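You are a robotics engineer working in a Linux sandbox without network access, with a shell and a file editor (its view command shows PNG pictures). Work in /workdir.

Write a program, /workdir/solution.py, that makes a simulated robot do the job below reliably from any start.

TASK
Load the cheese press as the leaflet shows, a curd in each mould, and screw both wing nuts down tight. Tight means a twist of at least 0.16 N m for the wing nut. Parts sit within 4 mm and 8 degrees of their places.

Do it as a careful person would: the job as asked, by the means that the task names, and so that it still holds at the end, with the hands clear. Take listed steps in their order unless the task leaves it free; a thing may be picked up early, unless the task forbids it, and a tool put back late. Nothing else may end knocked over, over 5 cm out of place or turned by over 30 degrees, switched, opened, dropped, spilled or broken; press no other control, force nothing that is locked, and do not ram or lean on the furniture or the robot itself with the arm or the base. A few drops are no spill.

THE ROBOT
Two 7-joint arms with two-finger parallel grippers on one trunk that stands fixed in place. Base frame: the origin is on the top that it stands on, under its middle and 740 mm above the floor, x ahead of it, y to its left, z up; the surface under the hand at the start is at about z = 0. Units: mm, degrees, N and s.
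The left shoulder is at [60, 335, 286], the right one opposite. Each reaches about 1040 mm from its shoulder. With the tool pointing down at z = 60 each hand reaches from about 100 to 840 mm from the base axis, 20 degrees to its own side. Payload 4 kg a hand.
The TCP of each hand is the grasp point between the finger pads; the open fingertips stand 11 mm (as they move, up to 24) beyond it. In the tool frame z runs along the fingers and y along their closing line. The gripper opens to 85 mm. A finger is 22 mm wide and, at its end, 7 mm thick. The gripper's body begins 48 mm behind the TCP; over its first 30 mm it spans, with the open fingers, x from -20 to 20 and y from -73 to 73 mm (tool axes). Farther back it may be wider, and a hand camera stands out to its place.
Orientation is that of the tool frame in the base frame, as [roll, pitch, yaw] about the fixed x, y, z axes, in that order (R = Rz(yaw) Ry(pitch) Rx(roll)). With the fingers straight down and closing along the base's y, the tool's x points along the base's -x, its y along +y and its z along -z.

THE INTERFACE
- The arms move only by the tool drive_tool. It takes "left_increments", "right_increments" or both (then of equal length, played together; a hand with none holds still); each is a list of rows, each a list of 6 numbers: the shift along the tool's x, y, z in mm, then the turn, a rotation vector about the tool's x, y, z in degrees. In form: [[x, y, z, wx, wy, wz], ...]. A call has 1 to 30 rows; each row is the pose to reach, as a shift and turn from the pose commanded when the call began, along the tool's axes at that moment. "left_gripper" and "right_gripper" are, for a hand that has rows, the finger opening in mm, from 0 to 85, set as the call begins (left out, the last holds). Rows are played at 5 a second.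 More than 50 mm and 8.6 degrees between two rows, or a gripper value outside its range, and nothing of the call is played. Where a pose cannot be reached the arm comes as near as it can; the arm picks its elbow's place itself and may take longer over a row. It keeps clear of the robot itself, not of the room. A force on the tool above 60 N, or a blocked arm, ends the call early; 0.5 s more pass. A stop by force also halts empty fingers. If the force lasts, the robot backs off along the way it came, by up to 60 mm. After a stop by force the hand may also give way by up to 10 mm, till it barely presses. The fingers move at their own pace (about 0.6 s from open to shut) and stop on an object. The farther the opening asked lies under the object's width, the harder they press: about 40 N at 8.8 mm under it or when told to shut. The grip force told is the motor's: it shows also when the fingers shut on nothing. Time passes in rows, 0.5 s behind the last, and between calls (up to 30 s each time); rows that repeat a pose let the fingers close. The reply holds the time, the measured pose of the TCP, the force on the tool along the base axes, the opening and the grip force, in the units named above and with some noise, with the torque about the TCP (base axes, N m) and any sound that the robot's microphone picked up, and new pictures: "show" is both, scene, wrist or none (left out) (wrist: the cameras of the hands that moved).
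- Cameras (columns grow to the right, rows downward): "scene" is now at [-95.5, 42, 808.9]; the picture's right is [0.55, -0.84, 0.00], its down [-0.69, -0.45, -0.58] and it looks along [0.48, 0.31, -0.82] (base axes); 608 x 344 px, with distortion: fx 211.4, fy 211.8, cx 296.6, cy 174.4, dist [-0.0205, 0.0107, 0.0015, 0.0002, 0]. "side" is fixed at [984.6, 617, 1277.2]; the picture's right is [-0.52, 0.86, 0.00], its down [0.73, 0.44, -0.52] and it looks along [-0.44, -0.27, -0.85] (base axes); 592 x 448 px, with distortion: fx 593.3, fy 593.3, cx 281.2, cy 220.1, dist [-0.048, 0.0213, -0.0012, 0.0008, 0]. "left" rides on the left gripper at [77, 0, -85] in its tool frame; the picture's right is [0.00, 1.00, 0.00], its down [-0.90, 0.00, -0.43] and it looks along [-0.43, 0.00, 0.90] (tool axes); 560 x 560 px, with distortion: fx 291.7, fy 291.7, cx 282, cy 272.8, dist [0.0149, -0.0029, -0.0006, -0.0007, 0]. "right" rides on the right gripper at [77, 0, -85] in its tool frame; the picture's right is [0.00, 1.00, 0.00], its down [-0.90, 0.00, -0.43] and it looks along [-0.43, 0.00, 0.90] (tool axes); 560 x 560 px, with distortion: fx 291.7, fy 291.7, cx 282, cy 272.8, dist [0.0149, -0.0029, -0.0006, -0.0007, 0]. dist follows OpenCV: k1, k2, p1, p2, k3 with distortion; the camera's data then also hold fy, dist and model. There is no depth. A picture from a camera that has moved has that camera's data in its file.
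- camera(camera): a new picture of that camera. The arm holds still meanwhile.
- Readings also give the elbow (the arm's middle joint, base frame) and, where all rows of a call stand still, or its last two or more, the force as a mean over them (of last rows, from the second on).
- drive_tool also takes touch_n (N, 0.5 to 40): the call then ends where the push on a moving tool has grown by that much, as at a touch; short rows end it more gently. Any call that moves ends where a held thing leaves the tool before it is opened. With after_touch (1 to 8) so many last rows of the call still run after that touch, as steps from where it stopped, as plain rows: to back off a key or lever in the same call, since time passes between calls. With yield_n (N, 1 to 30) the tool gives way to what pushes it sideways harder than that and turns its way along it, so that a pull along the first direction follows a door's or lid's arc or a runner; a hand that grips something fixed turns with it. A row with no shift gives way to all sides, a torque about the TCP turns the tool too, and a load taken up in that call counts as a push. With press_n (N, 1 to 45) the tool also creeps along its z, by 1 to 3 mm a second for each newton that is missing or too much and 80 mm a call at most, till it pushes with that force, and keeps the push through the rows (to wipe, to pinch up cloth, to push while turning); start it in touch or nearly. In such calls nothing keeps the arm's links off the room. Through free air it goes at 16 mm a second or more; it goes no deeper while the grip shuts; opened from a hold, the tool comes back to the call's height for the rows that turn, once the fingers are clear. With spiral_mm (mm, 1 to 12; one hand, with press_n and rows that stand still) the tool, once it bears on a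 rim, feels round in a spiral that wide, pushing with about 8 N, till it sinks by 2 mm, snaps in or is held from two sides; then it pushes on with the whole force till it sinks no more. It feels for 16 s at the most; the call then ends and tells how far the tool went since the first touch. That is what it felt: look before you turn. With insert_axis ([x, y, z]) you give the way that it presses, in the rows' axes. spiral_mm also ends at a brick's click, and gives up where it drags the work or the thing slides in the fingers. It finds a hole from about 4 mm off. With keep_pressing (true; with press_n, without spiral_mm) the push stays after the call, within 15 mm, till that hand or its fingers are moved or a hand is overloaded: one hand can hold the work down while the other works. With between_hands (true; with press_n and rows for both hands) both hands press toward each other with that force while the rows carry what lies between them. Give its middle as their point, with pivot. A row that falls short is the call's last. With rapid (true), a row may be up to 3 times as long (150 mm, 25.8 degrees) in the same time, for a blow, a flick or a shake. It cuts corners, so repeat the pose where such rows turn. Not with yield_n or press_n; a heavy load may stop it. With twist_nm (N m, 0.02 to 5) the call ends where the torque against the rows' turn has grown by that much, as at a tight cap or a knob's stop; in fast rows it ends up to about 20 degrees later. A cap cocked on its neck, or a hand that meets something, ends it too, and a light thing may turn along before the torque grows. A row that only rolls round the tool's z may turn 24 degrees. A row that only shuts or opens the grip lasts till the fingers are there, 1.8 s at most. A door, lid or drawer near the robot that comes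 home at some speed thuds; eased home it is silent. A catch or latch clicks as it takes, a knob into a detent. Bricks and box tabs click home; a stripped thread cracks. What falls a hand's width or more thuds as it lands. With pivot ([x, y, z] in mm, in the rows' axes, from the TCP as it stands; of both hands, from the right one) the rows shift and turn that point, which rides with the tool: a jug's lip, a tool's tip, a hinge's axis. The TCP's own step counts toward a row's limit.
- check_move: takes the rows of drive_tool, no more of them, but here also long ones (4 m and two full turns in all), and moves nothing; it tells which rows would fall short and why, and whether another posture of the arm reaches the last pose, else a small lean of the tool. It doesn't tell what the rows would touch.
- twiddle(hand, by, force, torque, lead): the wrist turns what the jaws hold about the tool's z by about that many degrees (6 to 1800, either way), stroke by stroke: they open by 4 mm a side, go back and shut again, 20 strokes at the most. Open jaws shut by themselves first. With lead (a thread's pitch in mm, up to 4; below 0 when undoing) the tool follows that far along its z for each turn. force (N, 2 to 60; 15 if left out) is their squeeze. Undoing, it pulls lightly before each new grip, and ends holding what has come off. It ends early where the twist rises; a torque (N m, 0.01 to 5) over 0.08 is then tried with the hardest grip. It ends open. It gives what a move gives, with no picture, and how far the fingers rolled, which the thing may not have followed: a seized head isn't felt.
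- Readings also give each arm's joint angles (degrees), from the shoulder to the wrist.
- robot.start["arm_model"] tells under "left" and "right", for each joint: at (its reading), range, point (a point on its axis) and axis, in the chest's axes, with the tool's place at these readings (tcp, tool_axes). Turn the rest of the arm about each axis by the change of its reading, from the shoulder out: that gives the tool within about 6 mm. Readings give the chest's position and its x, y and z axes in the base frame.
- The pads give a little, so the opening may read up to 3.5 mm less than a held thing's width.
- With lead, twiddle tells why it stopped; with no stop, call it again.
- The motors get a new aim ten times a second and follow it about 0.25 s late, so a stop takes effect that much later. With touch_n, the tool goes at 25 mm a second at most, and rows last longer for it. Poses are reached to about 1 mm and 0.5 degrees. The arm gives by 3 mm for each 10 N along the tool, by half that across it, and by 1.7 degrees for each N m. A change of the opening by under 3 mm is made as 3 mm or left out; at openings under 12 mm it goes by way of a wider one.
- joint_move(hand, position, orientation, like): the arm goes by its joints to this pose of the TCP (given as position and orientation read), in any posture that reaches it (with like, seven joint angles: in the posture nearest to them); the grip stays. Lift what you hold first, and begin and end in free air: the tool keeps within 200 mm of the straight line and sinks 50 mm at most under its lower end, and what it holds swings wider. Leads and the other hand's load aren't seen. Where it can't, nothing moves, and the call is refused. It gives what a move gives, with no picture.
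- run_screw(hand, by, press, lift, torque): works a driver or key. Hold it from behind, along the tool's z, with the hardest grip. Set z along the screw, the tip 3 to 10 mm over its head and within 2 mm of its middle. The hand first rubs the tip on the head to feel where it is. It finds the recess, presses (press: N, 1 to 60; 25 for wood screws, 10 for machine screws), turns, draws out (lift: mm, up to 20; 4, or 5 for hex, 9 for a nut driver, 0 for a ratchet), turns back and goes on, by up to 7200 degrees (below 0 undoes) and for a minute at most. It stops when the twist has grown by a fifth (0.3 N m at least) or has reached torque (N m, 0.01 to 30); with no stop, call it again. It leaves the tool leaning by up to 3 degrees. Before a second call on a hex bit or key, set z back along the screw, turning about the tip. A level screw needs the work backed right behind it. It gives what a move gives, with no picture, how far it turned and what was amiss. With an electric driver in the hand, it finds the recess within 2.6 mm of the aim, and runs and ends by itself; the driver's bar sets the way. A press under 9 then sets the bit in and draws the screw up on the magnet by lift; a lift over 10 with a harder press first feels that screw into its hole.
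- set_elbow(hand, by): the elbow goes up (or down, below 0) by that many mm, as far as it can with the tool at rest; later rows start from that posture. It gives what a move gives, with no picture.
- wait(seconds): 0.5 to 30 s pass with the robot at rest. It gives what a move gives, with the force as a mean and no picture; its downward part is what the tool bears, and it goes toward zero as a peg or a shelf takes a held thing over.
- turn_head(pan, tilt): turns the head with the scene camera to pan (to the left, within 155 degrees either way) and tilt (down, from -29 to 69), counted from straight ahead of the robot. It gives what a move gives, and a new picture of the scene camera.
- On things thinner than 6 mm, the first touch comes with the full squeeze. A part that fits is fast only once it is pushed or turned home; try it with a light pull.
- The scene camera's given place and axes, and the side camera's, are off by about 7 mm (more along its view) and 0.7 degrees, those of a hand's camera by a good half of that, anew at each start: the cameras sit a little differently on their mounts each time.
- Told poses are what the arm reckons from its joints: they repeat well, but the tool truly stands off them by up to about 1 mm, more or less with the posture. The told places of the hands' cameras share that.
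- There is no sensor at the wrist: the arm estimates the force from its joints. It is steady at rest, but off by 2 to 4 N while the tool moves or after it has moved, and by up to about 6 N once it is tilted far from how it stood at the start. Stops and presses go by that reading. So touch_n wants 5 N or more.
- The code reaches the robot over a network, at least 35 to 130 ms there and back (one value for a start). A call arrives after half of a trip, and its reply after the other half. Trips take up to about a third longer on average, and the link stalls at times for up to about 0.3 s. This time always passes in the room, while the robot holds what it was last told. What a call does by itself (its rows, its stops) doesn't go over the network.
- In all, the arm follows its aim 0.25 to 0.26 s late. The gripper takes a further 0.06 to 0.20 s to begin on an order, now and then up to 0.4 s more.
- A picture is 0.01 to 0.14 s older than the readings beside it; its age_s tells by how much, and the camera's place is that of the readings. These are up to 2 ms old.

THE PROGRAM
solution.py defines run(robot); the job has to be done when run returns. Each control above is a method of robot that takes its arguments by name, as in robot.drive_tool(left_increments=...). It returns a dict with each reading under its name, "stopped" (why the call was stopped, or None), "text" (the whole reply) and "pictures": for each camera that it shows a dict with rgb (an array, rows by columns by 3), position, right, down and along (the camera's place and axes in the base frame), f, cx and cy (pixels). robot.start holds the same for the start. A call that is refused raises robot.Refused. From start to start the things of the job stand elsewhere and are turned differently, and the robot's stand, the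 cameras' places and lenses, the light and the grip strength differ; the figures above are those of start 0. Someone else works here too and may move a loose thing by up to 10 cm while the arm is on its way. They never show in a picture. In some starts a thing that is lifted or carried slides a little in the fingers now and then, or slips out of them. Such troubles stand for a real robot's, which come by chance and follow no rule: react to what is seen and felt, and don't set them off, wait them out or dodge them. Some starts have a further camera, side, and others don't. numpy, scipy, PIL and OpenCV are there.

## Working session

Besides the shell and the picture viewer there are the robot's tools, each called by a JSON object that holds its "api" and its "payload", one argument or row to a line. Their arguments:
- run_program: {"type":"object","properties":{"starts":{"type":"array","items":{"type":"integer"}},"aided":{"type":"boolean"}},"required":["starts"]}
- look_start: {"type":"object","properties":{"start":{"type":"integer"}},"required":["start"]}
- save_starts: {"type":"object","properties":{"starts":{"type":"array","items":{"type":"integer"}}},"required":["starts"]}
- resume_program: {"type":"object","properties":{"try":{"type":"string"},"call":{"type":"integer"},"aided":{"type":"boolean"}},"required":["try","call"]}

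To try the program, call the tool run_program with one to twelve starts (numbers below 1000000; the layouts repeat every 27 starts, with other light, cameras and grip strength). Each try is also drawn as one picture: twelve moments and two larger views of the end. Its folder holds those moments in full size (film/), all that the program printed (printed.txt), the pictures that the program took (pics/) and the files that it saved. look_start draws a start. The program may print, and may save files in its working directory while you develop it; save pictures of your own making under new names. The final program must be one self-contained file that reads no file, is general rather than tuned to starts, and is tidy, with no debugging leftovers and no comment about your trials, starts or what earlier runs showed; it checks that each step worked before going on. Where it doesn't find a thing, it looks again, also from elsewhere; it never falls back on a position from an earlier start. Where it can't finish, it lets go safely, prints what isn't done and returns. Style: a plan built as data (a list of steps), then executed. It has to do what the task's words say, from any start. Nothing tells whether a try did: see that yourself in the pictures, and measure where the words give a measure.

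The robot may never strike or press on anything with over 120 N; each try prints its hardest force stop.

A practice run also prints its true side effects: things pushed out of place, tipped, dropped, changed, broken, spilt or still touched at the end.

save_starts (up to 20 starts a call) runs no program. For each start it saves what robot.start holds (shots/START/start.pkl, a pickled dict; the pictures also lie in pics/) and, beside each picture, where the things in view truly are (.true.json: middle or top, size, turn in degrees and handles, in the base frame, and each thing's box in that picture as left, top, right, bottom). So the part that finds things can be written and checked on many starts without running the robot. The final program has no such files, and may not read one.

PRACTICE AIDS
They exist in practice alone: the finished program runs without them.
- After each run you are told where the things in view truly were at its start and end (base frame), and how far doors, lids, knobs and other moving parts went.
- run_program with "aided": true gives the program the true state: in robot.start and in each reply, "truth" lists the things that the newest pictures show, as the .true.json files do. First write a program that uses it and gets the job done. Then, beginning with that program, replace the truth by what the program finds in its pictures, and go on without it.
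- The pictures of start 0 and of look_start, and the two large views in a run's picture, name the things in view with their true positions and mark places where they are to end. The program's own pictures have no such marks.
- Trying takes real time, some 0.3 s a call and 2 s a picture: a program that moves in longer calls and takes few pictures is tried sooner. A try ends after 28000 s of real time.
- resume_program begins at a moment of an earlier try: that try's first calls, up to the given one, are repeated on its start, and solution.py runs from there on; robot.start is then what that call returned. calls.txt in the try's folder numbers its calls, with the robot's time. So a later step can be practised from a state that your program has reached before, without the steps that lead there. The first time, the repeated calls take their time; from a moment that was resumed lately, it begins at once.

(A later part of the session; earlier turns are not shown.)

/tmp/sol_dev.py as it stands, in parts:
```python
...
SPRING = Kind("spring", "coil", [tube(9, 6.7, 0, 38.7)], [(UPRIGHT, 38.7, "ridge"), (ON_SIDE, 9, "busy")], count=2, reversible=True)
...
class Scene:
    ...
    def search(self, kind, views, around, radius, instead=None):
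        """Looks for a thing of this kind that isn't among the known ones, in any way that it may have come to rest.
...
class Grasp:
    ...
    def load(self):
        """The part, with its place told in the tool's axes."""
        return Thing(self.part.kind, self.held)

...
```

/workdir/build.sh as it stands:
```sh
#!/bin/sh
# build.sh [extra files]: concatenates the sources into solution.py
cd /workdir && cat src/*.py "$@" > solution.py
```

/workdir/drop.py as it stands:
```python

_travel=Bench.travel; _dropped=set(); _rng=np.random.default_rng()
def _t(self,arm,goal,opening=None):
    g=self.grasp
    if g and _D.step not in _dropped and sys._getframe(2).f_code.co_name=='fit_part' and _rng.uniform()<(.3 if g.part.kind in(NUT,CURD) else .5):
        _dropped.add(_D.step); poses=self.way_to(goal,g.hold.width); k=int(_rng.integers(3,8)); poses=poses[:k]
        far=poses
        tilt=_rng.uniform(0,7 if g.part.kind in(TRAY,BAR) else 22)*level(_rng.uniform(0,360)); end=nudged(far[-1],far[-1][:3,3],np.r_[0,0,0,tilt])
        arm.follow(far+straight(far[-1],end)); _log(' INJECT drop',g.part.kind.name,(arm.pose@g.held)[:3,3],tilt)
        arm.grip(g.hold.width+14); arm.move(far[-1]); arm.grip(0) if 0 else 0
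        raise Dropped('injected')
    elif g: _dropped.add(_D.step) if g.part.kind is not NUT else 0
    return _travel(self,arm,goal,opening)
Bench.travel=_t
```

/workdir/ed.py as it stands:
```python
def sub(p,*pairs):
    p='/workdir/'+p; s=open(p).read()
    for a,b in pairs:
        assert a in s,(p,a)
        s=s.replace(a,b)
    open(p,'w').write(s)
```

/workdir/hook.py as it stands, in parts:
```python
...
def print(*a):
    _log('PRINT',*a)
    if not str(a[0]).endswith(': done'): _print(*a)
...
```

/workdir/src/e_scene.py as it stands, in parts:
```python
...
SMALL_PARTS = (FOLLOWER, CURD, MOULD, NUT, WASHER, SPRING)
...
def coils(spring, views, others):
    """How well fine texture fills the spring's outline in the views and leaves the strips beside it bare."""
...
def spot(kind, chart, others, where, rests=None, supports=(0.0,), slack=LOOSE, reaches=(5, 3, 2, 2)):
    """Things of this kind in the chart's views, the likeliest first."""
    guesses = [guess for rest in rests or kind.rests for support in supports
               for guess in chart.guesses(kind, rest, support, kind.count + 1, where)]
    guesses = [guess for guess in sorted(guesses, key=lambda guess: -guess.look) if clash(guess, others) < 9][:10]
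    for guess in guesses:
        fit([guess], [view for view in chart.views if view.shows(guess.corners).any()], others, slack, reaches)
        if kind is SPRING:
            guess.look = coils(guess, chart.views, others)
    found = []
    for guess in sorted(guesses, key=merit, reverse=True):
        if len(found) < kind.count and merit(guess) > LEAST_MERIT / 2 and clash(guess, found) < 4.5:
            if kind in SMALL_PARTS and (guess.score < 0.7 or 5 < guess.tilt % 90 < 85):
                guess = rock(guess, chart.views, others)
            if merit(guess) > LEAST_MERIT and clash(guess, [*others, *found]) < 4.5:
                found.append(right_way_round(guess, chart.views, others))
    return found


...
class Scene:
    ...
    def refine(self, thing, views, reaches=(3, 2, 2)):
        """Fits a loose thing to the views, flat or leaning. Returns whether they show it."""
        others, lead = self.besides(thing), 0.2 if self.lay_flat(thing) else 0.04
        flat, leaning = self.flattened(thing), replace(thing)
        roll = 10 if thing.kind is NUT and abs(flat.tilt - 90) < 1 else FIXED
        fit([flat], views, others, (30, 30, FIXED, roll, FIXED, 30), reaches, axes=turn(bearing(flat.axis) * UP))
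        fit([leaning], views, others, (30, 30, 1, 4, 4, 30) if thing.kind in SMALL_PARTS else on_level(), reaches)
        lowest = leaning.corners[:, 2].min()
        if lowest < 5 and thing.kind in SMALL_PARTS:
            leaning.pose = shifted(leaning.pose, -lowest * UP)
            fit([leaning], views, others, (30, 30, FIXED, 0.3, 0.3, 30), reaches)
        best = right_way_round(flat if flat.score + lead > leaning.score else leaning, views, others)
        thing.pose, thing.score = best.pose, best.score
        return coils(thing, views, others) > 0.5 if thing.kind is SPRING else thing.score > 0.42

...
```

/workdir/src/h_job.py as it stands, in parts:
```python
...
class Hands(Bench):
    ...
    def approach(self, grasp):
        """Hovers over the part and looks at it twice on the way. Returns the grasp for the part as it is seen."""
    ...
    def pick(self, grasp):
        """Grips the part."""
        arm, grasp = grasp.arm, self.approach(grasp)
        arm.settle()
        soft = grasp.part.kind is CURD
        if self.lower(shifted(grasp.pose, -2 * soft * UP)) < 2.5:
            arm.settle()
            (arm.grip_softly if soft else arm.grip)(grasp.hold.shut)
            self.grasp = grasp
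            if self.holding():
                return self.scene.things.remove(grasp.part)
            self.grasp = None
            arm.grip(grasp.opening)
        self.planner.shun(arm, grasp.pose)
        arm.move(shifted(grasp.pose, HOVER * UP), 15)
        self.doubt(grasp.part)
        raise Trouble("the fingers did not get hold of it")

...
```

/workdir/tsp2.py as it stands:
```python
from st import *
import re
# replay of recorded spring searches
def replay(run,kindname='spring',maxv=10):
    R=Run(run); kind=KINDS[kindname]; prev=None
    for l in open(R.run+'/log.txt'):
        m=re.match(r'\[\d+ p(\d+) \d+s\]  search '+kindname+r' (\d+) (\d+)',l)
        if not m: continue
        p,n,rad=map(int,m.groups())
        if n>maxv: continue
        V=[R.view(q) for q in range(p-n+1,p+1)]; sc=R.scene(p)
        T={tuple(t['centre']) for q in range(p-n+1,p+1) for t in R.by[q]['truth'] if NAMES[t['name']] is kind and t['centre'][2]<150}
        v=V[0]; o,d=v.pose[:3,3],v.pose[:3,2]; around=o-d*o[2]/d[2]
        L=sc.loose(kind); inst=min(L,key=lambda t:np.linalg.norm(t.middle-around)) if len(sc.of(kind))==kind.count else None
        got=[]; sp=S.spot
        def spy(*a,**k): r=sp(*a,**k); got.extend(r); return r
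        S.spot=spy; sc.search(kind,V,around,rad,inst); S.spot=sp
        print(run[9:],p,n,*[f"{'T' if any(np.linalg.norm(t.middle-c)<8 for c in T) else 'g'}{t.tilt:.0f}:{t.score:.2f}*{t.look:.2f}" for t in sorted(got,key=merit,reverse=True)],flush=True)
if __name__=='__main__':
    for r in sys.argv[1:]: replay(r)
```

```bash
cd /workdir && python3 - <<'E'
from ed import sub
sub('src/e_scene.py',
("        if kind is SPRING:\n","        if kind is SPRING and guess.tilt > 10:\n"),
("            if kind in SMALL_PARTS and (guess.score","            if kind in SMALL_PARTS and kind is not SPRING and (guess.score"),
("return coils(thing, views, others) > 0.5 if","return thing.score + coils(thing, views, others) > 0.8 if"))
E
awk '$6<6{print $4+$5}' /tmp/a | sort -n | head -4 | tr '\n' ' '; echo
(python3 tsp2.py 040_start109 040_start120 040_start121 040_start122 039_start111 > /tmp/a1 2>&1 & sleep 2; python3 tsp2.py 040_start118 040_start119 040_start123 040_start125 040_start117 > /tmp/a2 2>&1; wait); cat /tmp/a1 /tmp/a2 | cut -d' ' -f1-5 | paste - - ; cat sv.py
```

```text
1.07 1.16 1.17 1.2 
109 87 3 T97:0.65*0.89 g91:0.33*0.60	109 92 8 T97:0.62*0.89 g88:0.33*0.69
109 95 2 T89:0.51*0.92 g85:0.41*0.51	109 100 7 T90:0.48*0.95 g87:0.43*0.54
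109 137 2 g92:0.34*0.51	109 142 7 g75:0.33*0.76 g94:0.38*0.47
109 178 3 g99:0.41*0.57 g85:0.36*0.64	109 183 8 g75:0.39*0.75 g96:0.46*0.49
109 215 3 T96:0.61*0.89 g8:0.83*0.24	109 220 8 T95:0.57*0.86 g97:0.42*0.54
109 257 3 T90:0.50*0.90 g94:0.36*0.66	109 260 2 T93:0.56*0.94 g96:0.53*0.49
109 265 7 T92:0.60*0.92 g87:0.29*0.66	120 84 3 T90:0.52*0.92 g89:0.54*0.45
121 77 3 T79:0.60*0.93 g83:0.66*0.49	122 68 3 T93:0.57*0.94
111 69 2 T3:0.89*0.53 g83:0.50*0.54	118 122 2 T90:0.46*0.90 g94:0.36*0.86
118 127 7 T91:0.43*0.90 g89:0.33*0.64	118 132 3 T86:0.46*0.92
118 137 8 T95:0.40*0.94 g89:0.74*0.36	118 145 2 T93:0.50*0.86 g69:0.43*0.42
118 150 7 T86:0.45*0.92 g92:0.31*0.73	118 153 2 T91:0.48*0.89
118 158 7 T91:0.45*0.91 g80:0.30*0.58	118 192 2 g83:0.44*0.41 g81:0.31*0.55
118 197 7 T94:0.38*0.89 g85:0.34*0.61	118 231 2 g91:0.43*0.52 g82:0.38*0.54
118 236 7 T85:0.41*0.90 g83:0.37*0.68	118 270 2 g13:0.54*0.82
118 275 7 T84:0.46*0.90 g90:0.36*0.65	119 92 3 T86:0.55*0.86 g91:0.40*0.69
119 100 2 T91:0.62*0.91 g12:0.47*0.84	123 82 3 T93:0.67*0.94 g83:0.38*0.69
125 84 2 T2:0.94*0.66 g86:0.47*0.59	117 90 3 T92:0.54*0.87 g96:0.46*0.43
from dev import *
import pickle,os
def survey_set(run):
    run='runs/'+run if '/' not in run else run
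    files=[f for f in sorted(glob.glob(run+'/pics/*.png'),key=lambda f:int(f.split('/')[-1].split('_')[0])) if not f.split('/')[-1].startswith('000')]
    if os.path.exists(run+'/survey.json'): T=json.load(open(run+'/survey.json'))['truth']; n=len(files)
    else:
        St=[x for x in pickle.load(open(run+'/states.pkl','rb')) if 'survey' in x['by']]; n=St[-1]['pic']
        T=list({(t['name'],*np.round(np.array(t['centre'])/6)):t for x in St for t in x['truth']}.values())
    eyes=new_eyes(); V=[]
    for f in files[:n]:
        c=f[:-4].split('_')[-1]
        if c in eyes: V.append(View(picture(f),eyes[c],np.eye(4) if c!='scene' else None))
    return eyes,V,T
RUNS=[r for r in sorted(glob.glob('runs/0*')) if (os.path.exists(r+'/survey.json') or os.path.exists(r+'/states.pkl')) and r>'runs/019' and len(glob.glob(r+'/pics/*.png'))>14]
SH=[np.array([60,335,286.]),np.array([60,-335,286.])]
if __name__=='__main__':
  for r in [r for r in RUNS if any(a in r for a in sys.argv[1:])]:
    try: eyes,V,T=survey_set(r)
    except Exception as e: print(r,'skip',repr(e)[:40]); continue
    sc=Scene(SH); t0=time.time(); sc.take_stock(V,eyes.values()); out=[]
    for th in sc.things:
        c=[t for t in T if NAMES[t['name']] is th.kind]
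        if not c: out.append(f'{th.kind.name}?{th.middle[:2].round()}{bearing(th.pose[:3,0]):.0f} s{th.score:.2f} l{th.look:.2f}') if th.kind is LEAFLET else 0; continue
        e=min(np.linalg.norm(th.middle[:2]-t['centre'][:2]) for t in c)
        if e>3 or th.kind is LEAFLET: out.append(f'{th.kind.name} e{e:.0f} s{th.score:.2f} l{th.look:.2f}')
    print(r[5:],len(V),f'{time.time()-t0:.0f}s',[k.name for k in NAMES.values() if len(sc.of(k))<k.count] or '',*out,flush=True)
```

```bash
cd /workdir; (python3 sv.py 039_ > /tmp/a1 2>&1 & sleep 2; python3 sv.py 040_ > /tmp/a2 2>&1; wait); cat /tmp/a1 /tmp/a2 | cut -c1-150
```

```text
039_start101 14 17s  leaflet e1 s0.70 l0.28
039_start108 20 19s  leaflet e1 s0.76 l0.42
039_start109 23 20s  leaflet e1 s0.71 l0.39
039_start110 18 16s  leaflet e2 s0.82 l0.39
039_start111 21 18s  leaflet e1 s0.78 l0.43
039_start113 17 16s  leaflet e1 s0.80 l0.42
039_start115 17 17s  leaflet?[789. 264.]-1 s0.85 l0.35
039_start116 19 17s  leaflet e1 s0.74 l0.47
039_start48 20 20s  leaflet e1 s0.78 l0.47
039_start98 23 22s  leaflet e1 s0.77 l0.40
040_start109 23 21s  leaflet e0 s0.70 l0.39
040_start117 23 20s  leaflet e2 s0.77 l0.44
040_start118 23 20s  leaflet e2 s0.72 l0.42
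040_start119 17 19s  leaflet e2 s0.83 l0.35
040_start120 18 20s  leaflet e2 s0.73 l0.41
040_start121 20 17s  leaflet e1 s0.82 l0.46
040_start122 17 19s  leaflet e2 s0.67 l0.44
040_start123 23 23s  leaflet e1 s0.70 l0.43
040_start124 21 23s  leaflet e2 s0.70 l0.42
040_start125 23 18s  leaflet e2 s0.76 l0.45
```

```bash
cd /workdir && for s in 109 123 124 117; do grep -B4 -A3 "did not get hold" runs/040_start$s/log.txt | grep -v "spring" | grep -E "refine|search|stop|lower|hold of" | sed -E 's/^\[([0-9]*) (p[0-9]*) [0-9]*s\]/\1\2/; s/ +/ /g; s/np.float64//g' | cut -c1-130 | head -12; echo; done
```

```text
160p38 refine mould 0.85 [-0.1 0.1 0. ] tilt 90.00 err [ 0.2 -0.7 0. ] ttilt 90
165p38 stop stopped in row 11 (right hand): the force on the tool changed by as mu z [349.9, 45.5]
166p38 stop stopped in row 3 (right hand): the force on the tool changed by as muc z [349.9, 45.6]
166p38 lower {} 3.53 F [1.1, 3.0, 4.0]
167p38 PRINT fit the second mould: the fingers did not get hold of it
179p41 search mould 3 160 (array([ 422.5, -161. , 29.5]), 89, (0.92), (0.45), 'err [ 0.5 -1. 0.5] ttilt 90')
213p45 refine mould 0.06 [-0.2 0.9 -0. ] tilt 0.00 err [ 11.5 -12.1 -0. ] ttilt 0
218p45 stop stopped in row 6 (left hand): the force on the tool changed by as much z [84.3, 349.8]
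219p45 stop stopped in row 4 (left hand): the force on the tool changed by as much z [84.6, 349.8]
219p45 lower {} 20.40 F [0.1, -1.4, 3.4]
220p45 PRINT fit the second mould: the fingers did not get hold of it
233p48 search mould 3 160 (array([468. , 14.2, 33.9]), 0, (0.97), (0.72), 'err [-0. 1.2 -1.1] ttilt 0')

60p25 refine whey tray 0.93 [ 0.2 0. -0. ] tilt 0.00 err [ 0. -0.6 -0. ] ttilt 0 dyaw 0.4
65p25 stop stopped in row 6 (right hand): the force on the tool changed by as muc z [349.7, 43.0]
66p25 stop stopped in row 4 (right hand): the force on the tool changed by as muc z [349.7, 43.3]
66p25 lower {} 12.24 F [3.6, -0.9, 2.7]
67p25 PRINT fit the tray: the fingers did not get hold of it
94p28 search whey tray 3 160 (array([104.7, 51.9, 9.7]), 0, (0.92), (0.41), 'err [-0.3 -0.1 -0.3] ttilt 0 dyaw -0.4')

81p26 search whey tray 3 160 (array([331.9, 413.5, 8.5]), 0, (0.95), 0.56, 'err [-1.1 -0.5 -1.5] ttilt 0 dyaw -0.4')
85p27 refine whey tray 0.95 [ 0.2 -0.7 -0. ] tilt 0.00 err [-0.9 -1.2 -0. ] ttilt 0 dyaw -0.5
87p28 refine whey tray 0.91 [-0.3 0.2 -0. ] tilt 0.00 err [-1.2 -0.9 -0. ] ttilt 0 dyaw -0.4
98p28 PRINT fit the tray: the fingers did not get hold of it
109p31 search whey tray 3 160 (array([337.3, 363. , 8.4]), 0, (0.95), (0.58), 'err [-0.7 0. -1.6] ttilt 0 dyaw 0.3')

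279p52 refine curd 0.78 [-0.5 0.6 0. ] tilt 0.00 err [-0.4 -1.2 0. ] ttilt 0
281p53 refine curd 0.73 [-0. -0.2 0. ] tilt 0.00 err [-0.5 -1.2 0. ] ttilt 0
288p53 PRINT fit the second curd: the fingers did not get hold of it
301p56 search curd 3 160 (array([274.3, 346. , 27.2]), 1, (0.89), (0.78), 'err [ 0.3 -1. 0.2] ttilt 0')
```

```bash
cd /workdir && python3 - <<'E'
import glob,pickle,numpy as np
NM={'tray':'whey tray','mould':'cheese mould','curd':'fresh curd','follower':'cheese follower','bar':'pressing bar','spring':'coil spring','washer':'thick washer','nut':'wing nut'}
KN={'whey tray':'whey tray','cheese mould':'mould','fresh curd':'curd','cheese follower':'follower','pressing bar':'pressing bar','coil spring':'spring','thick washer':'washer','wing nut':'wing nut'}
import re
out=[]
for r in sorted(glob.glob('runs/03[23789]*')+glob.glob('runs/040*')+glob.glob('runs/024*')):
    try: S={x['pic']:x for x in pickle.load(open(r+'/states.pkl','rb'))}
    except Exception: continue
    L=open(r+'/log.txt').read().split('\n')
    for i,l in enumerate(L):
        if 'not where it was' in l or 'did not get hold' in l:
            p=int(re.match(r'\[\d+ p(\d+)',l)[1]); x=S[p]
            if x['by'][0]!='approach': continue
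            n=NM[x['step'].split()[-1]]; P=[q[:3,3] for k,q,nm in x['things'] if k==KN[n] and not nm]
            if not P: continue
            a=min(P,key=lambda q:np.linalg.norm(q[:2]-x['tool'][:2,3]))
            s=next((m for m in L[i:i+6] if 'search' in m and 'array' in m),None)
            if not s: continue
            b=np.array(eval(re.search(r'array\((\[.*?\])',s)[1])); d=np.linalg.norm((a-b)[:2])
            if 18<d<120: out.append((('after' if 'hold' in l else 'look2' if S[p-1]['by'][0]=='approach' and S[p-1]['call']>x['call']-3 else 'look1'),n.split()[-1],round(d)))
for k in('look1','look2','after'): print(k,[o[1:] for o in out if o[0]==k])
E
```

```text
look1 [('nut', 99), ('mould', 103), ('nut', 44), ('spring', 21), ('spring', 33), ('curd', 57), ('follower', 36), ('spring', 33), ('follower', 51)]
look2 [('mould', 55), ('follower', 84), ('tray', 53), ('mould', 67), ('nut', 98), ('nut', 74), ('mould', 95), ('follower', 64), ('tray', 88), ('curd', 73), ('mould', 98), ('mould', 83)]
after [('washer', 75), ('washer', 81), ('nut', 18), ('curd', 66), ('bar', 75), ('tray', 77), ('bar', 87), ('mould', 35), ('mould', 19), ('spring', 67), ('spring', 20), ('curd', 53), ('tray', 95), ('tray', 50)]
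```

```bash
cd /workdir && python3 - <<'E'
from ed import sub
sub('src/h_job.py',("""        arm, grasp = grasp.arm, self.approach(grasp)
""","""        arm, grasp = grasp.arm, self.approach(grasp)
        if self.vouched is grasp.part:
            self.vouched = None
"""))
sub('drop.py',("_rng.integers(3,8)","_rng.integers(3,10)"))
E
./build.sh hook.py drop.py && python3 -c "import solution" && cat > ok.py <<'E'
# ok.py NNN : summary of a batch from logs
import glob,sys,re
for r in sorted(glob.glob(f'runs/{sys.argv[1]}_*')):
    P=open(r+'/printed.txt').read().strip().split('\n'); print(r[5:],len(P)-1,P[-1][:60])
E
```

```text
(no output)
```

{"api": "run_program", "payload": {
  "starts": [124,126,127,128,129,130,131,132,133,134],
  "aided": true
}}

```text
start 124: the program ran to its end; ended at 1668 s after 983 calls; force stops 0; side effects: none; picture: runs/041_start124/film.png
truly, at the start (base frame, mm): cheese press base middle [338.0, 130.0, 109.0], turned -104.0 degrees; whey tray middle [336.0, 411.0, 10.0], turned -3.0 degrees; pressing bar middle [215.0, -190.0, 10.0], turned -103.0 degrees; cheese mould middle [430.0, 526.0, 35.0], turned 103.0 degrees; fresh curd middle [530.0, 139.0, 27.0], turned -88.0 degrees; cheese follower middle [511.0, 433.0, 22.0], turned -153.0 degrees; coil spring middle [465.0, 46.0, 20.0], turned -149.0 degrees; thick washer middle [158.0, 65.0, 4.0], turned 157.0 degrees; cheese mould middle [265.0, 574.0, 35.0], turned -47.0 degrees; fresh curd middle [573.0, 301.0, 35.0], turned -145.0 degrees; cheese follower middle [187.0, 147.0, 22.0], turned 44.0 degrees; coil spring middle [552.0, 14.0, 20.0], turned -109.0 degrees; thick washer middle [94.0, -204.0, 4.0], turned -33.0 degrees; wing nut middle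 [409.0, -100.0, 10.0], turned 12.0 degrees; wing nut middle [335.0, -330.0, 10.0], turned -125.0 degrees; peg board middle [290.0, -180.0, 12.0], turned -98.0 degrees
truly, at the end (base frame, mm): cheese press base middle [338.0, 130.0, 109.0], turned -104.0 degrees; whey tray middle [338.0, 131.0, 45.0], turned -103.0 degrees; pressing bar middle [338.0, 131.0, 151.0], turned -104.0 degrees; cheese mould middle [328.0, 92.0, 74.0], turned 35.0 degrees; fresh curd middle [327.0, 93.0, 70.0], turned -109.0 degrees; cheese follower middle [347.0, 168.0, 119.0], turned 165.0 degrees; coil spring middle [311.0, 22.0, 181.0], turned -135.0 degrees; thick washer middle [311.0, 22.0, 205.0], turned 133.0 degrees; cheese mould middle [347.0, 169.0, 74.0], turned 109.0 degrees; fresh curd middle [347.0, 170.0, 70.0], turned -171.0 degrees; cheese follower middle [328.0, 92.0, 119.0], turned 15.0 degrees; coil spring middle [365.0, 239.0, 181.0], turned -12.0 degrees; thick washer middle [365.0, 239.0, 205.0], turned 66.0 degrees; wing nut middle [311.0, 22.0, 221.0], turned -160.0 degrees; wing nut middle [365.0, 239.0, 221.0], turned 49.0 degrees
fit the tray: injected
fit the second mould: injected
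fit the bar: injected
fit the second spring: injected
fit the second washer: injected
fit the first wing nut: injected
fit the second wing nut: injected
The press is loaded and both wing nuts are tight.

start 126: the program ran to its end; ended at 1779 s after 1054 calls; force stops 0; side effects: none; picture: runs/041_start126/film.png
truly, at the start (base frame, mm): cheese press base middle [267.0, 216.0, 109.0], turned 104.0 degrees; whey tray middle [203.0, 460.0, 10.0], turned 179.0 degrees; pressing bar middle [240.0, -152.0, 10.0], turned -93.0 degrees; cheese mould middle [404.0, 523.0, 35.0], turned 169.0 degrees; fresh curd middle [644.0, 504.0, 31.0], turned -170.0 degrees; cheese follower middle [451.0, 277.0, 22.0], turned -97.0 degrees; coil spring middle [363.0, 23.0, 20.0], turned -11.0 degrees; thick washer middle [433.0, 156.0, 4.0], turned 171.0 degrees; cheese mould middle [275.0, 619.0, 35.0], turned -154.0 degrees; fresh curd middle [552.0, 385.0, 33.0], turned 135.0 degrees; cheese follower middle [528.0, 129.0, 22.0], turned 57.0 degrees; coil spring middle [171.0, 7.0, 20.0], turned -149.0 degrees; thick washer middle [396.0, -294.0, 4.0], turned 172.0 degrees; wing nut middle [406.0, -38.0, 10.0], turned 87.0 degrees; wing nut middle [422.0, 100.0, 10.0], turned -104.0 degrees; peg board middle [327.0, -119.0, 12.0], turned -93.0 degrees
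truly, at the end (base frame, mm): cheese press base middle [272.0, 219.0, 109.0], turned 102.0 degrees; whey tray middle [273.0, 218.0, 45.0], turned 102.0 degrees; pressing bar middle [272.0, 219.0, 151.0], turned -78.0 degrees; cheese mould middle [281.0, 180.0, 74.0], turned 107.0 degrees; fresh curd middle [266.0, 256.0, 70.0], turned -88.0 degrees; cheese follower middle [266.0, 257.0, 119.0], turned 104.0 degrees; coil spring middle [294.0, 109.0, 181.0], turned -7.0 degrees; thick washer middle [294.0, 109.0, 205.0], turned 83.0 degrees; cheese mould middle [266.0, 257.0, 74.0], turned 124.0 degrees; fresh curd middle [281.0, 180.0, 70.0], turned 92.0 degrees; cheese follower middle [281.0, 180.0, 119.0], turned 75.0 degrees; coil spring middle [249.0, 328.0, 181.0], turned -130.0 degrees; thick washer middle [249.0, 328.0, 205.0], turned -87.0 degrees; wing nut middle [295.0, 109.0, 221.0], turned -156.0 degrees; wing nut middle [249.0, 328.0, 221.0], turned 51.0 degrees
fit the tray: injected
fit the first curd: injected
fit the first follower: injected
fit the bar: injected
fit the second spring: injected
fit the first washer: injected
fit the second washer: injected
fit the second wing nut: injected
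The press is loaded and both wing nuts are tight.

start 127: the program ran to its end; ended at 1900 s after 1071 calls; force stops 0; side effects: none; picture: runs/041_start127/film.png
truly, at the start (base frame, mm): cheese press base middle [253.0, 247.0, 109.0], turned -77.0 degrees; whey tray middle [93.0, 548.0, 10.0], turned 31.0 degrees; pressing bar middle [253.0, -71.0, 10.0], turned -78.0 degrees; cheese mould middle [318.0, 739.0, 35.0], turned -77.0 degrees; fresh curd middle [415.0, 384.0, 27.0], turned -109.0 degrees; cheese follower middle [271.0, 473.0, 22.0], turned 153.0 degrees; coil spring middle [153.0, 64.0, 20.0], turned -10.0 degrees; thick washer middle [418.0, 99.0, 4.0], turned 141.0 degrees; cheese mould middle [30.0, 224.0, 35.0], turned -74.0 degrees; fresh curd middle [384.0, 665.0, 27.0], turned 146.0 degrees; cheese follower middle [391.0, 246.0, 22.0], turned 80.0 degrees; coil spring middle [124.0, 101.0, 20.0], turned -23.0 degrees; thick washer middle [308.0, -74.0, 10.0], turned -3.0 degrees; wing nut middle [446.0, 17.0, 10.0], turned -151.0 degrees; wing nut middle [91.0, -71.0, 10.0], turned 95.0 degrees; peg board middle [334.0, -44.0, 12.0], turned -78.0 degrees
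truly, at the end (base frame, mm): cheese press base middle [253.0, 247.0, 109.0], turned -77.0 degrees; whey tray middle [254.0, 247.0, 45.0], turned -77.0 degrees; pressing bar middle [253.0, 247.0, 151.0], turned -77.0 degrees; cheese mould middle [246.0, 286.0, 74.0], turned -152.0 degrees; fresh curd middle [247.0, 285.0, 70.0], turned -127.0 degrees; cheese follower middle [246.0, 286.0, 119.0], turned 107.0 degrees; coil spring middle [279.0, 138.0, 181.0], turned -37.0 degrees; thick washer middle [279.0, 138.0, 205.0], turned -165.0 degrees; cheese mould middle [264.0, 208.0, 74.0], turned 40.0 degrees; fresh curd middle [264.0, 207.0, 70.0], turned 72.0 degrees; cheese follower middle [264.0, 208.0, 119.0], turned -55.0 degrees; coil spring middle [228.0, 355.0, 181.0], turned 86.0 degrees; thick washer middle [228.0, 356.0, 205.0], turned 78.0 degrees; wing nut middle [279.0, 138.0, 221.0], turned -169.0 degrees; wing nut middle [228.0, 356.0, 221.0], turned 81.0 degrees; slate board middle [364.0, 557.0, 4.0], turned -83.0 degrees
fit the tray: injected
fit the first follower: injected
fit the second follower: the follower is not where it was
fit the bar: injected
fit the second spring: injected
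fit the second spring: stopped in row 6 (left hand): the held thing left the tool; the commanded pose is now the measured one
fit the first washer: injected
fit the first wing nut: injected
fit the second wing nut: injected
The press is loaded and both wing nuts are tight.

start 128: the program ran to its end; ended at 417 s after 224 calls; force stops 0; side effects: none; picture: runs/041_start128/film.png
truly, at the start (base frame, mm): cheese press base middle [315.0, 147.0, 109.0], turned -110.0 degrees; whey tray middle [258.0, 483.0, 10.0], turned 151.0 degrees; pressing bar middle [179.0, -142.0, 10.0], turned -101.0 degrees; cheese mould middle [431.0, 531.0, 35.0], turned -150.0 degrees; fresh curd middle [666.0, 161.0, 27.0], turned 90.0 degrees; cheese follower middle [490.0, 222.0, 22.0], turned -74.0 degrees; coil spring middle [273.0, -323.0, 20.0], turned 87.0 degrees; thick washer middle [275.0, -234.0, 12.0], turned 12.0 degrees; cheese mould middle [428.0, 429.0, 35.0], turned 105.0 degrees; fresh curd middle [350.0, 625.0, 27.0], turned 51.0 degrees; cheese follower middle [509.0, 36.0, 22.0], turned 68.0 degrees; coil spring middle [159.0, 65.0, 20.0], turned 135.0 degrees; thick washer middle [324.0, -270.0, 4.0], turned -111.0 degrees; wing nut middle [92.0, 126.0, 10.0], turned -2.0 degrees; wing nut middle [417.0, 11.0, 10.0], turned 154.0 degrees; slate board middle [538.0, 401.0, 4.0], turned -104.0 degrees
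truly, at the end (base frame, mm): cheese press base middle [315.0, 147.0, 109.0], turned -110.0 degrees; whey tray middle [423.0, 146.0, 33.0], turned 80.0 degrees; pressing bar middle [179.0, -142.0, 10.0], turned -101.0 degrees; cheese mould middle [431.0, 531.0, 35.0], turned -150.0 degrees; fresh curd middle [666.0, 161.0, 27.0], turned 90.0 degrees; cheese follower middle [495.0, 225.0, 22.0], turned -77.0 degrees; coil spring middle [273.0, -323.0, 20.0], turned 87.0 degrees; thick washer middle [275.0, -234.0, 12.0], turned 12.0 degrees; cheese mould middle [428.0, 429.0, 35.0], turned 105.0 degrees; fresh curd middle [350.0, 625.0, 27.0], turned 51.0 degrees; cheese follower middle [509.0, 36.0, 22.0], turned 68.0 degrees; coil spring middle [159.0, 65.0, 20.0], turned 135.0 degrees; thick washer middle [324.0, -270.0, 4.0], turned -111.0 degrees; wing nut middle [92.0, 126.0, 10.0], turned -2.0 degrees; wing nut middle [417.0, 11.0, 10.0], turned 154.0 degrees; leaflet middle [493.0, -269.0, 133.0], turned -106.0 degrees
Stopped: the whey tray was not found. Not done: fit the tray, fit the first mould, fit the second mould, fit the first curd, fit the second curd, fit the first follower, fit the second follower, fit the bar, fit the first spring, fit the second spring, fit the first washer, fit the second washer, fit the first wing nut, tighten the first wing nut, fit the second wing nut, tighten the second wing nut.

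start 129: the program ran to its end; ended at 348 s after 198 calls; force stops 0; side effects: cheese mould on the floor; picture: runs/041_start129/film.png
truly, at the start (base frame, mm): cheese press base middle [493.0, 189.0, 109.0], turned 7.0 degrees; whey tray middle [245.0, 504.0, 10.0], turned -177.0 degrees; pressing bar middle [145.0, -127.0, 10.0], turned -64.0 degrees; cheese mould middle [361.0, 713.0, 35.0], turned -21.0 degrees; fresh curd middle [254.0, 646.0, 27.0], turned -173.0 degrees; cheese follower middle [174.0, 148.0, 22.0], turned 101.0 degrees; coil spring middle [398.0, -317.0, 20.0], turned 159.0 degrees; thick washer middle [430.0, -54.0, 4.0], turned -95.0 degrees; cheese mould middle [602.0, 476.0, 35.0], turned -176.0 degrees; fresh curd middle [394.0, 367.0, 27.0], turned 117.0 degrees; cheese follower middle [294.0, 303.0, 22.0], turned 76.0 degrees; coil spring middle [452.0, 23.0, 20.0], turned 96.0 degrees; thick washer middle [422.0, -191.0, 4.0], turned -151.0 degrees; wing nut middle [257.0, 87.0, 10.0], turned 102.0 degrees; wing nut middle [494.0, -158.0, 10.0], turned 57.0 degrees; slate board middle [494.0, 473.0, 4.0], turned -90.0 degrees
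truly, at the end (base frame, mm): cheese press base middle [493.0, 189.0, 109.0], turned 7.0 degrees; whey tray middle [492.0, 189.0, 45.0], turned -173.0 degrees; pressing bar middle [145.0, -127.0, 10.0], turned -64.0 degrees; cheese mould middle [361.0, 713.0, 35.0], turned -21.0 degrees; fresh curd middle [254.0, 646.0, 27.0], turned -173.0 degrees; cheese follower middle [174.0, 148.0, 22.0], turned 101.0 degrees; coil spring middle [398.0, -317.0, 20.0], turned 159.0 degrees; thick washer middle [430.0, -54.0, 4.0], turned -95.0 degrees; cheese mould middle [1204.0, 1870.0, -711.0], turned -89.0 degrees; fresh curd middle [394.0, 367.0, 27.0], turned 117.0 degrees; cheese follower middle [294.0, 303.0, 22.0], turned 76.0 degrees; coil spring middle [452.0, 23.0, 20.0], turned 96.0 degrees; thick washer middle [422.0, -191.0, 4.0], turned -151.0 degrees; wing nut middle [257.0, 87.0, 10.0], turned 102.0 degrees; wing nut middle [494.0, -158.0, 10.0], turned 57.0 degrees; slate board middle [493.0, 473.0, 4.0], turned -90.0 degrees
fit the first mould: injected
Stopped: the mould was not found. Not done: fit the first mould, fit the second mould, fit the first curd, fit the second curd, fit the first follower, fit the second follower, fit the bar, fit the first spring, fit the second spring, fit the first washer, fit the second washer, fit the first wing nut, tighten the first wing nut, fit the second wing nut, tighten the second wing nut.

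start 130: the program ran to its end; ended at 1613 s after 926 calls; force stops 0; side effects: cheese curd broken; picture: runs/041_start130/film.png
truly, at the start (base frame, mm): cheese press base middle [248.0, -103.0, 109.0], turned -83.0 degrees; whey tray middle [212.0, 154.0, 10.0], turned -168.0 degrees; pressing bar middle [324.0, -476.0, 10.0], turned 99.0 degrees; cheese mould middle [237.0, 276.0, 35.0], turned 148.0 degrees; fresh curd middle [478.0, 322.0, 27.0], turned -73.0 degrees; cheese follower middle [489.0, 55.0, 22.0], turned -165.0 degrees; coil spring middle [413.0, -163.0, 20.0], turned 122.0 degrees; thick washer middle [413.0, -396.0, 12.0], turned 148.0 degrees; cheese mould middle [364.0, 352.0, 35.0], turned 84.0 degrees; fresh curd middle [580.0, 136.0, 27.0], turned -60.0 degrees; cheese follower middle [412.0, -11.0, 22.0], turned 68.0 degrees; coil spring middle [509.0, -571.0, 20.0], turned 86.0 degrees; thick washer middle [366.0, -284.0, 4.0], turned 71.0 degrees; wing nut middle [488.0, -229.0, 10.0], turned -111.0 degrees; wing nut middle [210.0, -341.0, 10.0], turned 54.0 degrees; slate board middle [438.0, 184.0, 4.0], turned -79.0 degrees
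truly, at the end (base frame, mm): cheese press base middle [249.0, -102.0, 109.0], turned -84.0 degrees; whey tray middle [249.0, -102.0, 45.0], turned -84.0 degrees; pressing bar middle [249.0, -102.0, 151.0], turned 96.0 degrees; cheese mould middle [245.0, -63.0, 74.0], turned -6.0 degrees; fresh curd middle [244.0, -63.0, 70.0], turned -140.0 degrees; cheese follower middle [245.0, -63.0, 119.0], turned 157.0 degrees; coil spring middle [261.0, -212.0, 181.0], turned 108.0 degrees; thick washer middle [237.0, 10.0, 205.0], turned 170.0 degrees; cheese mould middle [253.0, -143.0, 74.0], turned 20.0 degrees; fresh curd middle [253.0, -142.0, 70.0], turned -107.0 degrees; cheese follower middle [253.0, -143.0, 119.0], turned 33.0 degrees; coil spring middle [238.0, 11.0, 181.0], turned -179.0 degrees; thick washer middle [261.0, -212.0, 205.0], turned 66.0 degrees; wing nut middle [260.0, -213.0, 221.0], turned -71.0 degrees; wing nut middle [237.0, 10.0, 221.0], turned 9.0 degrees; peg board middle [402.0, -429.0, 12.0], turned -70.0 degrees
fit the tray: injected
fit the first mould: injected
fit the second mould: injected
fit the first follower: it lies otherwise than was thought
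fit the first follower: injected
fit the second follower: injected
fit the second washer: injected
The press is loaded and both wing nuts are tight.

start 131: the program ran to its end; ended at 390 s after 211 calls; force stops 0; side effects: none; picture: runs/041_start131/film.png
truly, at the start (base frame, mm): cheese press base middle [257.0, -141.0, 109.0], turned -68.0 degrees; whey tray middle [221.0, 122.0, 10.0], turned 46.0 degrees; pressing bar middle [247.0, -472.0, 10.0], turned -100.0 degrees; cheese mould middle [329.0, 363.0, 35.0], turned -68.0 degrees; fresh curd middle [560.0, 92.0, 27.0], turned 179.0 degrees; cheese follower middle [551.0, 207.0, 22.0], turned -118.0 degrees; coil spring middle [479.0, -320.0, 20.0], turned -81.0 degrees; thick washer middle [440.0, -248.0, 4.0], turned -150.0 degrees; cheese mould middle [247.0, 323.0, 35.0], turned 175.0 degrees; fresh curd middle [478.0, -81.0, 27.0], turned -83.0 degrees; cheese follower middle [591.0, -55.0, 22.0], turned 135.0 degrees; coil spring middle [316.0, -324.0, 20.0], turned 149.0 degrees; thick washer middle [508.0, -588.0, 4.0], turned 39.0 degrees; wing nut middle [458.0, -375.0, 10.0], turned 17.0 degrees; wing nut middle [477.0, -484.0, 10.0], turned -53.0 degrees; leaflet middle [657.0, -351.0, 133.0], turned -81.0 degrees
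truly, at the end (base frame, mm): cheese press base middle [257.0, -141.0, 109.0], turned -68.0 degrees; whey tray middle [351.0, 34.0, 32.0], turned 70.0 degrees; pressing bar middle [247.0, -472.0, 10.0], turned -100.0 degrees; cheese mould middle [329.0, 363.0, 35.0], turned -68.0 degrees; fresh curd middle [560.0, 92.0, 27.0], turned 179.0 degrees; cheese follower middle [551.0, 207.0, 22.0], turned -118.0 degrees; coil spring middle [479.0, -320.0, 20.0], turned -81.0 degrees; thick washer middle [440.0, -248.0, 4.0], turned -150.0 degrees; cheese mould middle [247.0, 323.0, 35.0], turned 175.0 degrees; fresh curd middle [478.0, -81.0, 27.0], turned -83.0 degrees; cheese follower middle [591.0, -55.0, 22.0], turned 135.0 degrees; coil spring middle [316.0, -324.0, 20.0], turned 149.0 degrees; thick washer middle [508.0, -588.0, 4.0], turned 39.0 degrees; wing nut middle [458.0, -375.0, 10.0], turned 17.0 degrees; wing nut middle [477.0, -484.0, 10.0], turned -53.0 degrees; peg board middle [397.0, -451.0, 12.0], turned -81.0 degrees
fit the tray: the whey tray is not where it was
fit the tray: injected
Stopped: the whey tray was not found. Not done: fit the tray, fit the first mould, fit the second mould, fit the first curd, fit the second curd, fit the first follower, fit the second follower, fit the bar, fit the first spring, fit the second spring, fit the first washer, fit the second washer, fit the first wing nut, tighten the first wing nut, fit the second wing nut, tighten the second wing nut.

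start 132: the program ran to its end; ended at 1200 s after 719 calls; force stops 0; side effects: none; picture: runs/041_start132/film.png
truly, at the start (base frame, mm): cheese press base middle [276.0, -172.0, 109.0], turned -93.0 degrees; whey tray middle [126.0, 150.0, 10.0], turned -134.0 degrees; pressing bar middle [71.0, -440.0, 10.0], turned -15.0 degrees; cheese mould middle [438.0, 332.0, 35.0], turned -179.0 degrees; fresh curd middle [465.0, -21.0, 35.0], turned 133.0 degrees; cheese follower middle [28.0, -126.0, 22.0], turned 51.0 degrees; coil spring middle [323.0, -511.0, 28.0], turned -34.0 degrees; thick washer middle [413.0, -490.0, 4.0], turned 96.0 degrees; cheese mould middle [301.0, 42.0, 35.0], turned 124.0 degrees; fresh curd middle [407.0, -122.0, 27.0], turned 8.0 degrees; cheese follower middle [544.0, -134.0, 22.0], turned -117.0 degrees; coil spring middle [387.0, -353.0, 20.0], turned -85.0 degrees; thick washer middle [392.0, -584.0, 4.0], turned 66.0 degrees; wing nut middle [102.0, -195.0, 10.0], turned -53.0 degrees; wing nut middle [389.0, -251.0, 10.0], turned -70.0 degrees; leaflet middle [543.0, -462.0, 133.0], turned -90.0 degrees
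truly, at the end (base frame, mm): cheese press base middle [276.0, -172.0, 109.0], turned -93.0 degrees; whey tray middle [276.0, -172.0, 45.0], turned -93.0 degrees; pressing bar middle [210.0, 119.0, 18.0], turned -85.0 degrees; cheese mould middle [274.0, -212.0, 74.0], turned 109.0 degrees; fresh curd middle [280.0, -132.0, 70.0], turned 157.0 degrees; cheese follower middle [278.0, -132.0, 119.0], turned 56.0 degrees; coil spring middle [323.0, -511.0, 28.0], turned -34.0 degrees; thick washer middle [413.0, -490.0, 4.0], turned 96.0 degrees; cheese mould middle [278.0, -132.0, 74.0], turned 82.0 degrees; fresh curd middle [273.0, -213.0, 70.0], turned -1.0 degrees; cheese follower middle [274.0, -212.0, 119.0], turned -145.0 degrees; coil spring middle [387.0, -353.0, 20.0], turned -85.0 degrees; thick washer middle [392.0, -584.0, 4.0], turned 66.0 degrees; wing nut middle [102.0, -195.0, 10.0], turned -53.0 degrees; wing nut middle [389.0, -251.0, 10.0], turned -70.0 degrees; peg board middle [299.0, -454.0, 12.0], turned -88.0 degrees
fit the first mould: injected
fit the second curd: injected
fit the first follower: the follower is not where it was
fit the second follower: injected
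fit the bar: stopped in row 5 (right hand): the held thing left the tool; the commanded pose is now the measured one
fit the bar: stopped in row 11 (left hand): the held thing left the tool; the commanded pose is now the measured one
fit the bar: it lies otherwise than was thought
fit the bar: the pressing bar is not where it was
fit the bar: it lies otherwise than was thought
fit the bar: it lies otherwise than was thought
Stopped: no way was found to fit the bar. Not done: fit the bar, fit the first spring, fit the second spring, fit the first washer, fit the second washer, fit the first wing nut, tighten the first wing nut, fit the second wing nut, tighten the second wing nut.

start 133: the program ran to its end; ended at 2166 s after 1319 calls; force stops 0; side effects: none; picture: runs/041_start133/film.png
truly, at the start (base frame, mm): cheese press base middle [316.0, 83.0, 109.0], turned 16.0 degrees; whey tray middle [215.0, 314.0, 10.0], turned -53.0 degrees; pressing bar middle [312.0, -327.0, 10.0], turned -81.0 degrees; cheese mould middle [255.0, 549.0, 35.0], turned -79.0 degrees; fresh curd middle [489.0, 396.0, 27.0], turned 135.0 degrees; cheese follower middle [504.0, 258.0, 22.0], turned -109.0 degrees; coil spring middle [456.0, -6.0, 20.0], turned 90.0 degrees; thick washer middle [400.0, -175.0, 4.0], turned 117.0 degrees; cheese mould middle [37.0, 154.0, 35.0], turned -27.0 degrees; fresh curd middle [374.0, 466.0, 27.0], turned 145.0 degrees; cheese follower middle [96.0, -41.0, 22.0], turned 96.0 degrees; coil spring middle [216.0, -53.0, 20.0], turned 133.0 degrees; thick washer middle [459.0, -307.0, 4.0], turned 63.0 degrees; wing nut middle [568.0, 31.0, 10.0], turned -156.0 degrees; wing nut middle [67.0, -187.0, 10.0], turned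 42.0 degrees; slate board middle [364.0, 333.0, 4.0], turned -75.0 degrees
truly, at the end (base frame, mm): cheese press base middle [316.0, 84.0, 109.0], turned 16.0 degrees; whey tray middle [316.0, 85.0, 45.0], turned 16.0 degrees; pressing bar middle [316.0, 84.0, 151.0], turned 17.0 degrees; cheese mould middle [355.0, 96.0, 74.0], turned -165.0 degrees; fresh curd middle [278.0, 75.0, 70.0], turned 63.0 degrees; cheese follower middle [278.0, 74.0, 119.0], turned 117.0 degrees; coil spring middle [424.0, 116.0, 181.0], turned 109.0 degrees; thick washer middle [209.0, 53.0, 205.0], turned 103.0 degrees; cheese mould middle [278.0, 74.0, 74.0], turned 2.0 degrees; fresh curd middle [355.0, 96.0, 70.0], turned 85.0 degrees; cheese follower middle [355.0, 96.0, 119.0], turned 18.0 degrees; coil spring middle [209.0, 53.0, 181.0], turned 139.0 degrees; thick washer middle [423.0, 116.0, 205.0], turned -119.0 degrees; wing nut middle [209.0, 52.0, 221.0], turned -170.0 degrees; wing nut middle [424.0, 116.0, 221.0], turned 40.0 degrees; slate board middle [363.0, 333.0, 4.0], turned -75.0 degrees
fit the second mould: injected
fit the first curd: injected
fit the second curd: injected
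fit the first follower: injected
fit the second follower: injected
fit the second follower: the fingers did not get hold of it
fit the second follower: the fingers did not get hold of it
fit the second spring: injected
fit the first washer: injected
fit the second washer: injected
fit the first wing nut: injected
fit the second wing nut: injected
The press is loaded and both wing nuts are tight.

start 134: the program ran to its end; ended at 1895 s after 1073 calls; force stops 0; side effects: none; picture: runs/041_start134/film.png
truly, at the start (base frame, mm): cheese press base middle [349.0, -248.0, 109.0], turned 166.0 degrees; whey tray middle [125.0, -188.0, 10.0], turned -124.0 degrees; pressing bar middle [655.0, -411.0, 10.0], turned -35.0 degrees; cheese mould middle [107.0, 83.0, 35.0], turned 39.0 degrees; fresh curd middle [74.0, 204.0, 27.0], turned 42.0 degrees; cheese follower middle [361.0, 216.0, 22.0], turned -63.0 degrees; coil spring middle [586.0, -156.0, 20.0], turned -42.0 degrees; thick washer middle [828.0, -341.0, 4.0], turned -164.0 degrees; cheese mould middle [531.0, 39.0, 35.0], turned 98.0 degrees; fresh curd middle [18.0, -113.0, 27.0], turned 41.0 degrees; cheese follower middle [430.0, -8.0, 22.0], turned 126.0 degrees; coil spring middle [638.0, -153.0, 20.0], turned 132.0 degrees; thick washer middle [686.0, -179.0, 4.0], turned 124.0 degrees; wing nut middle [380.0, -70.0, 10.0], turned 144.0 degrees; wing nut middle [571.0, -429.0, 10.0], turned -118.0 degrees; peg board middle [667.0, -320.0, 12.0], turned -35.0 degrees
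truly, at the end (base frame, mm): cheese press base middle [349.0, -251.0, 109.0], turned 166.0 degrees; whey tray middle [350.0, -250.0, 45.0], turned -15.0 degrees; pressing bar middle [349.0, -251.0, 151.0], turned -14.0 degrees; cheese mould middle [390.0, -260.0, 74.0], turned 167.0 degrees; fresh curd middle [391.0, -260.0, 70.0], turned -51.0 degrees; cheese follower middle [312.0, -240.0, 119.0], turned -109.0 degrees; coil spring middle [458.0, -279.0, 181.0], turned -107.0 degrees; thick washer middle [241.0, -223.0, 205.0], turned -112.0 degrees; cheese mould middle [312.0, -240.0, 74.0], turned 173.0 degrees; fresh curd middle [312.0, -239.0, 70.0], turned 80.0 degrees; cheese follower middle [390.0, -260.0, 119.0], turned 97.0 degrees; coil spring middle [242.0, -224.0, 181.0], turned -11.0 degrees; thick washer middle [458.0, -279.0, 205.0], turned 101.0 degrees; wing nut middle [458.0, -279.0, 221.0], turned 65.0 degrees; wing nut middle [241.0, -223.0, 221.0], turned -81.0 degrees
fit the tray: injected
fit the first mould: injected
fit the second mould: injected
fit the second follower: injected
fit the bar: injected
fit the first spring: the spring is not where it was
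fit the first spring: injected
fit the second wing nut: injected
The press is loaded and both wing nuts are tight.
```

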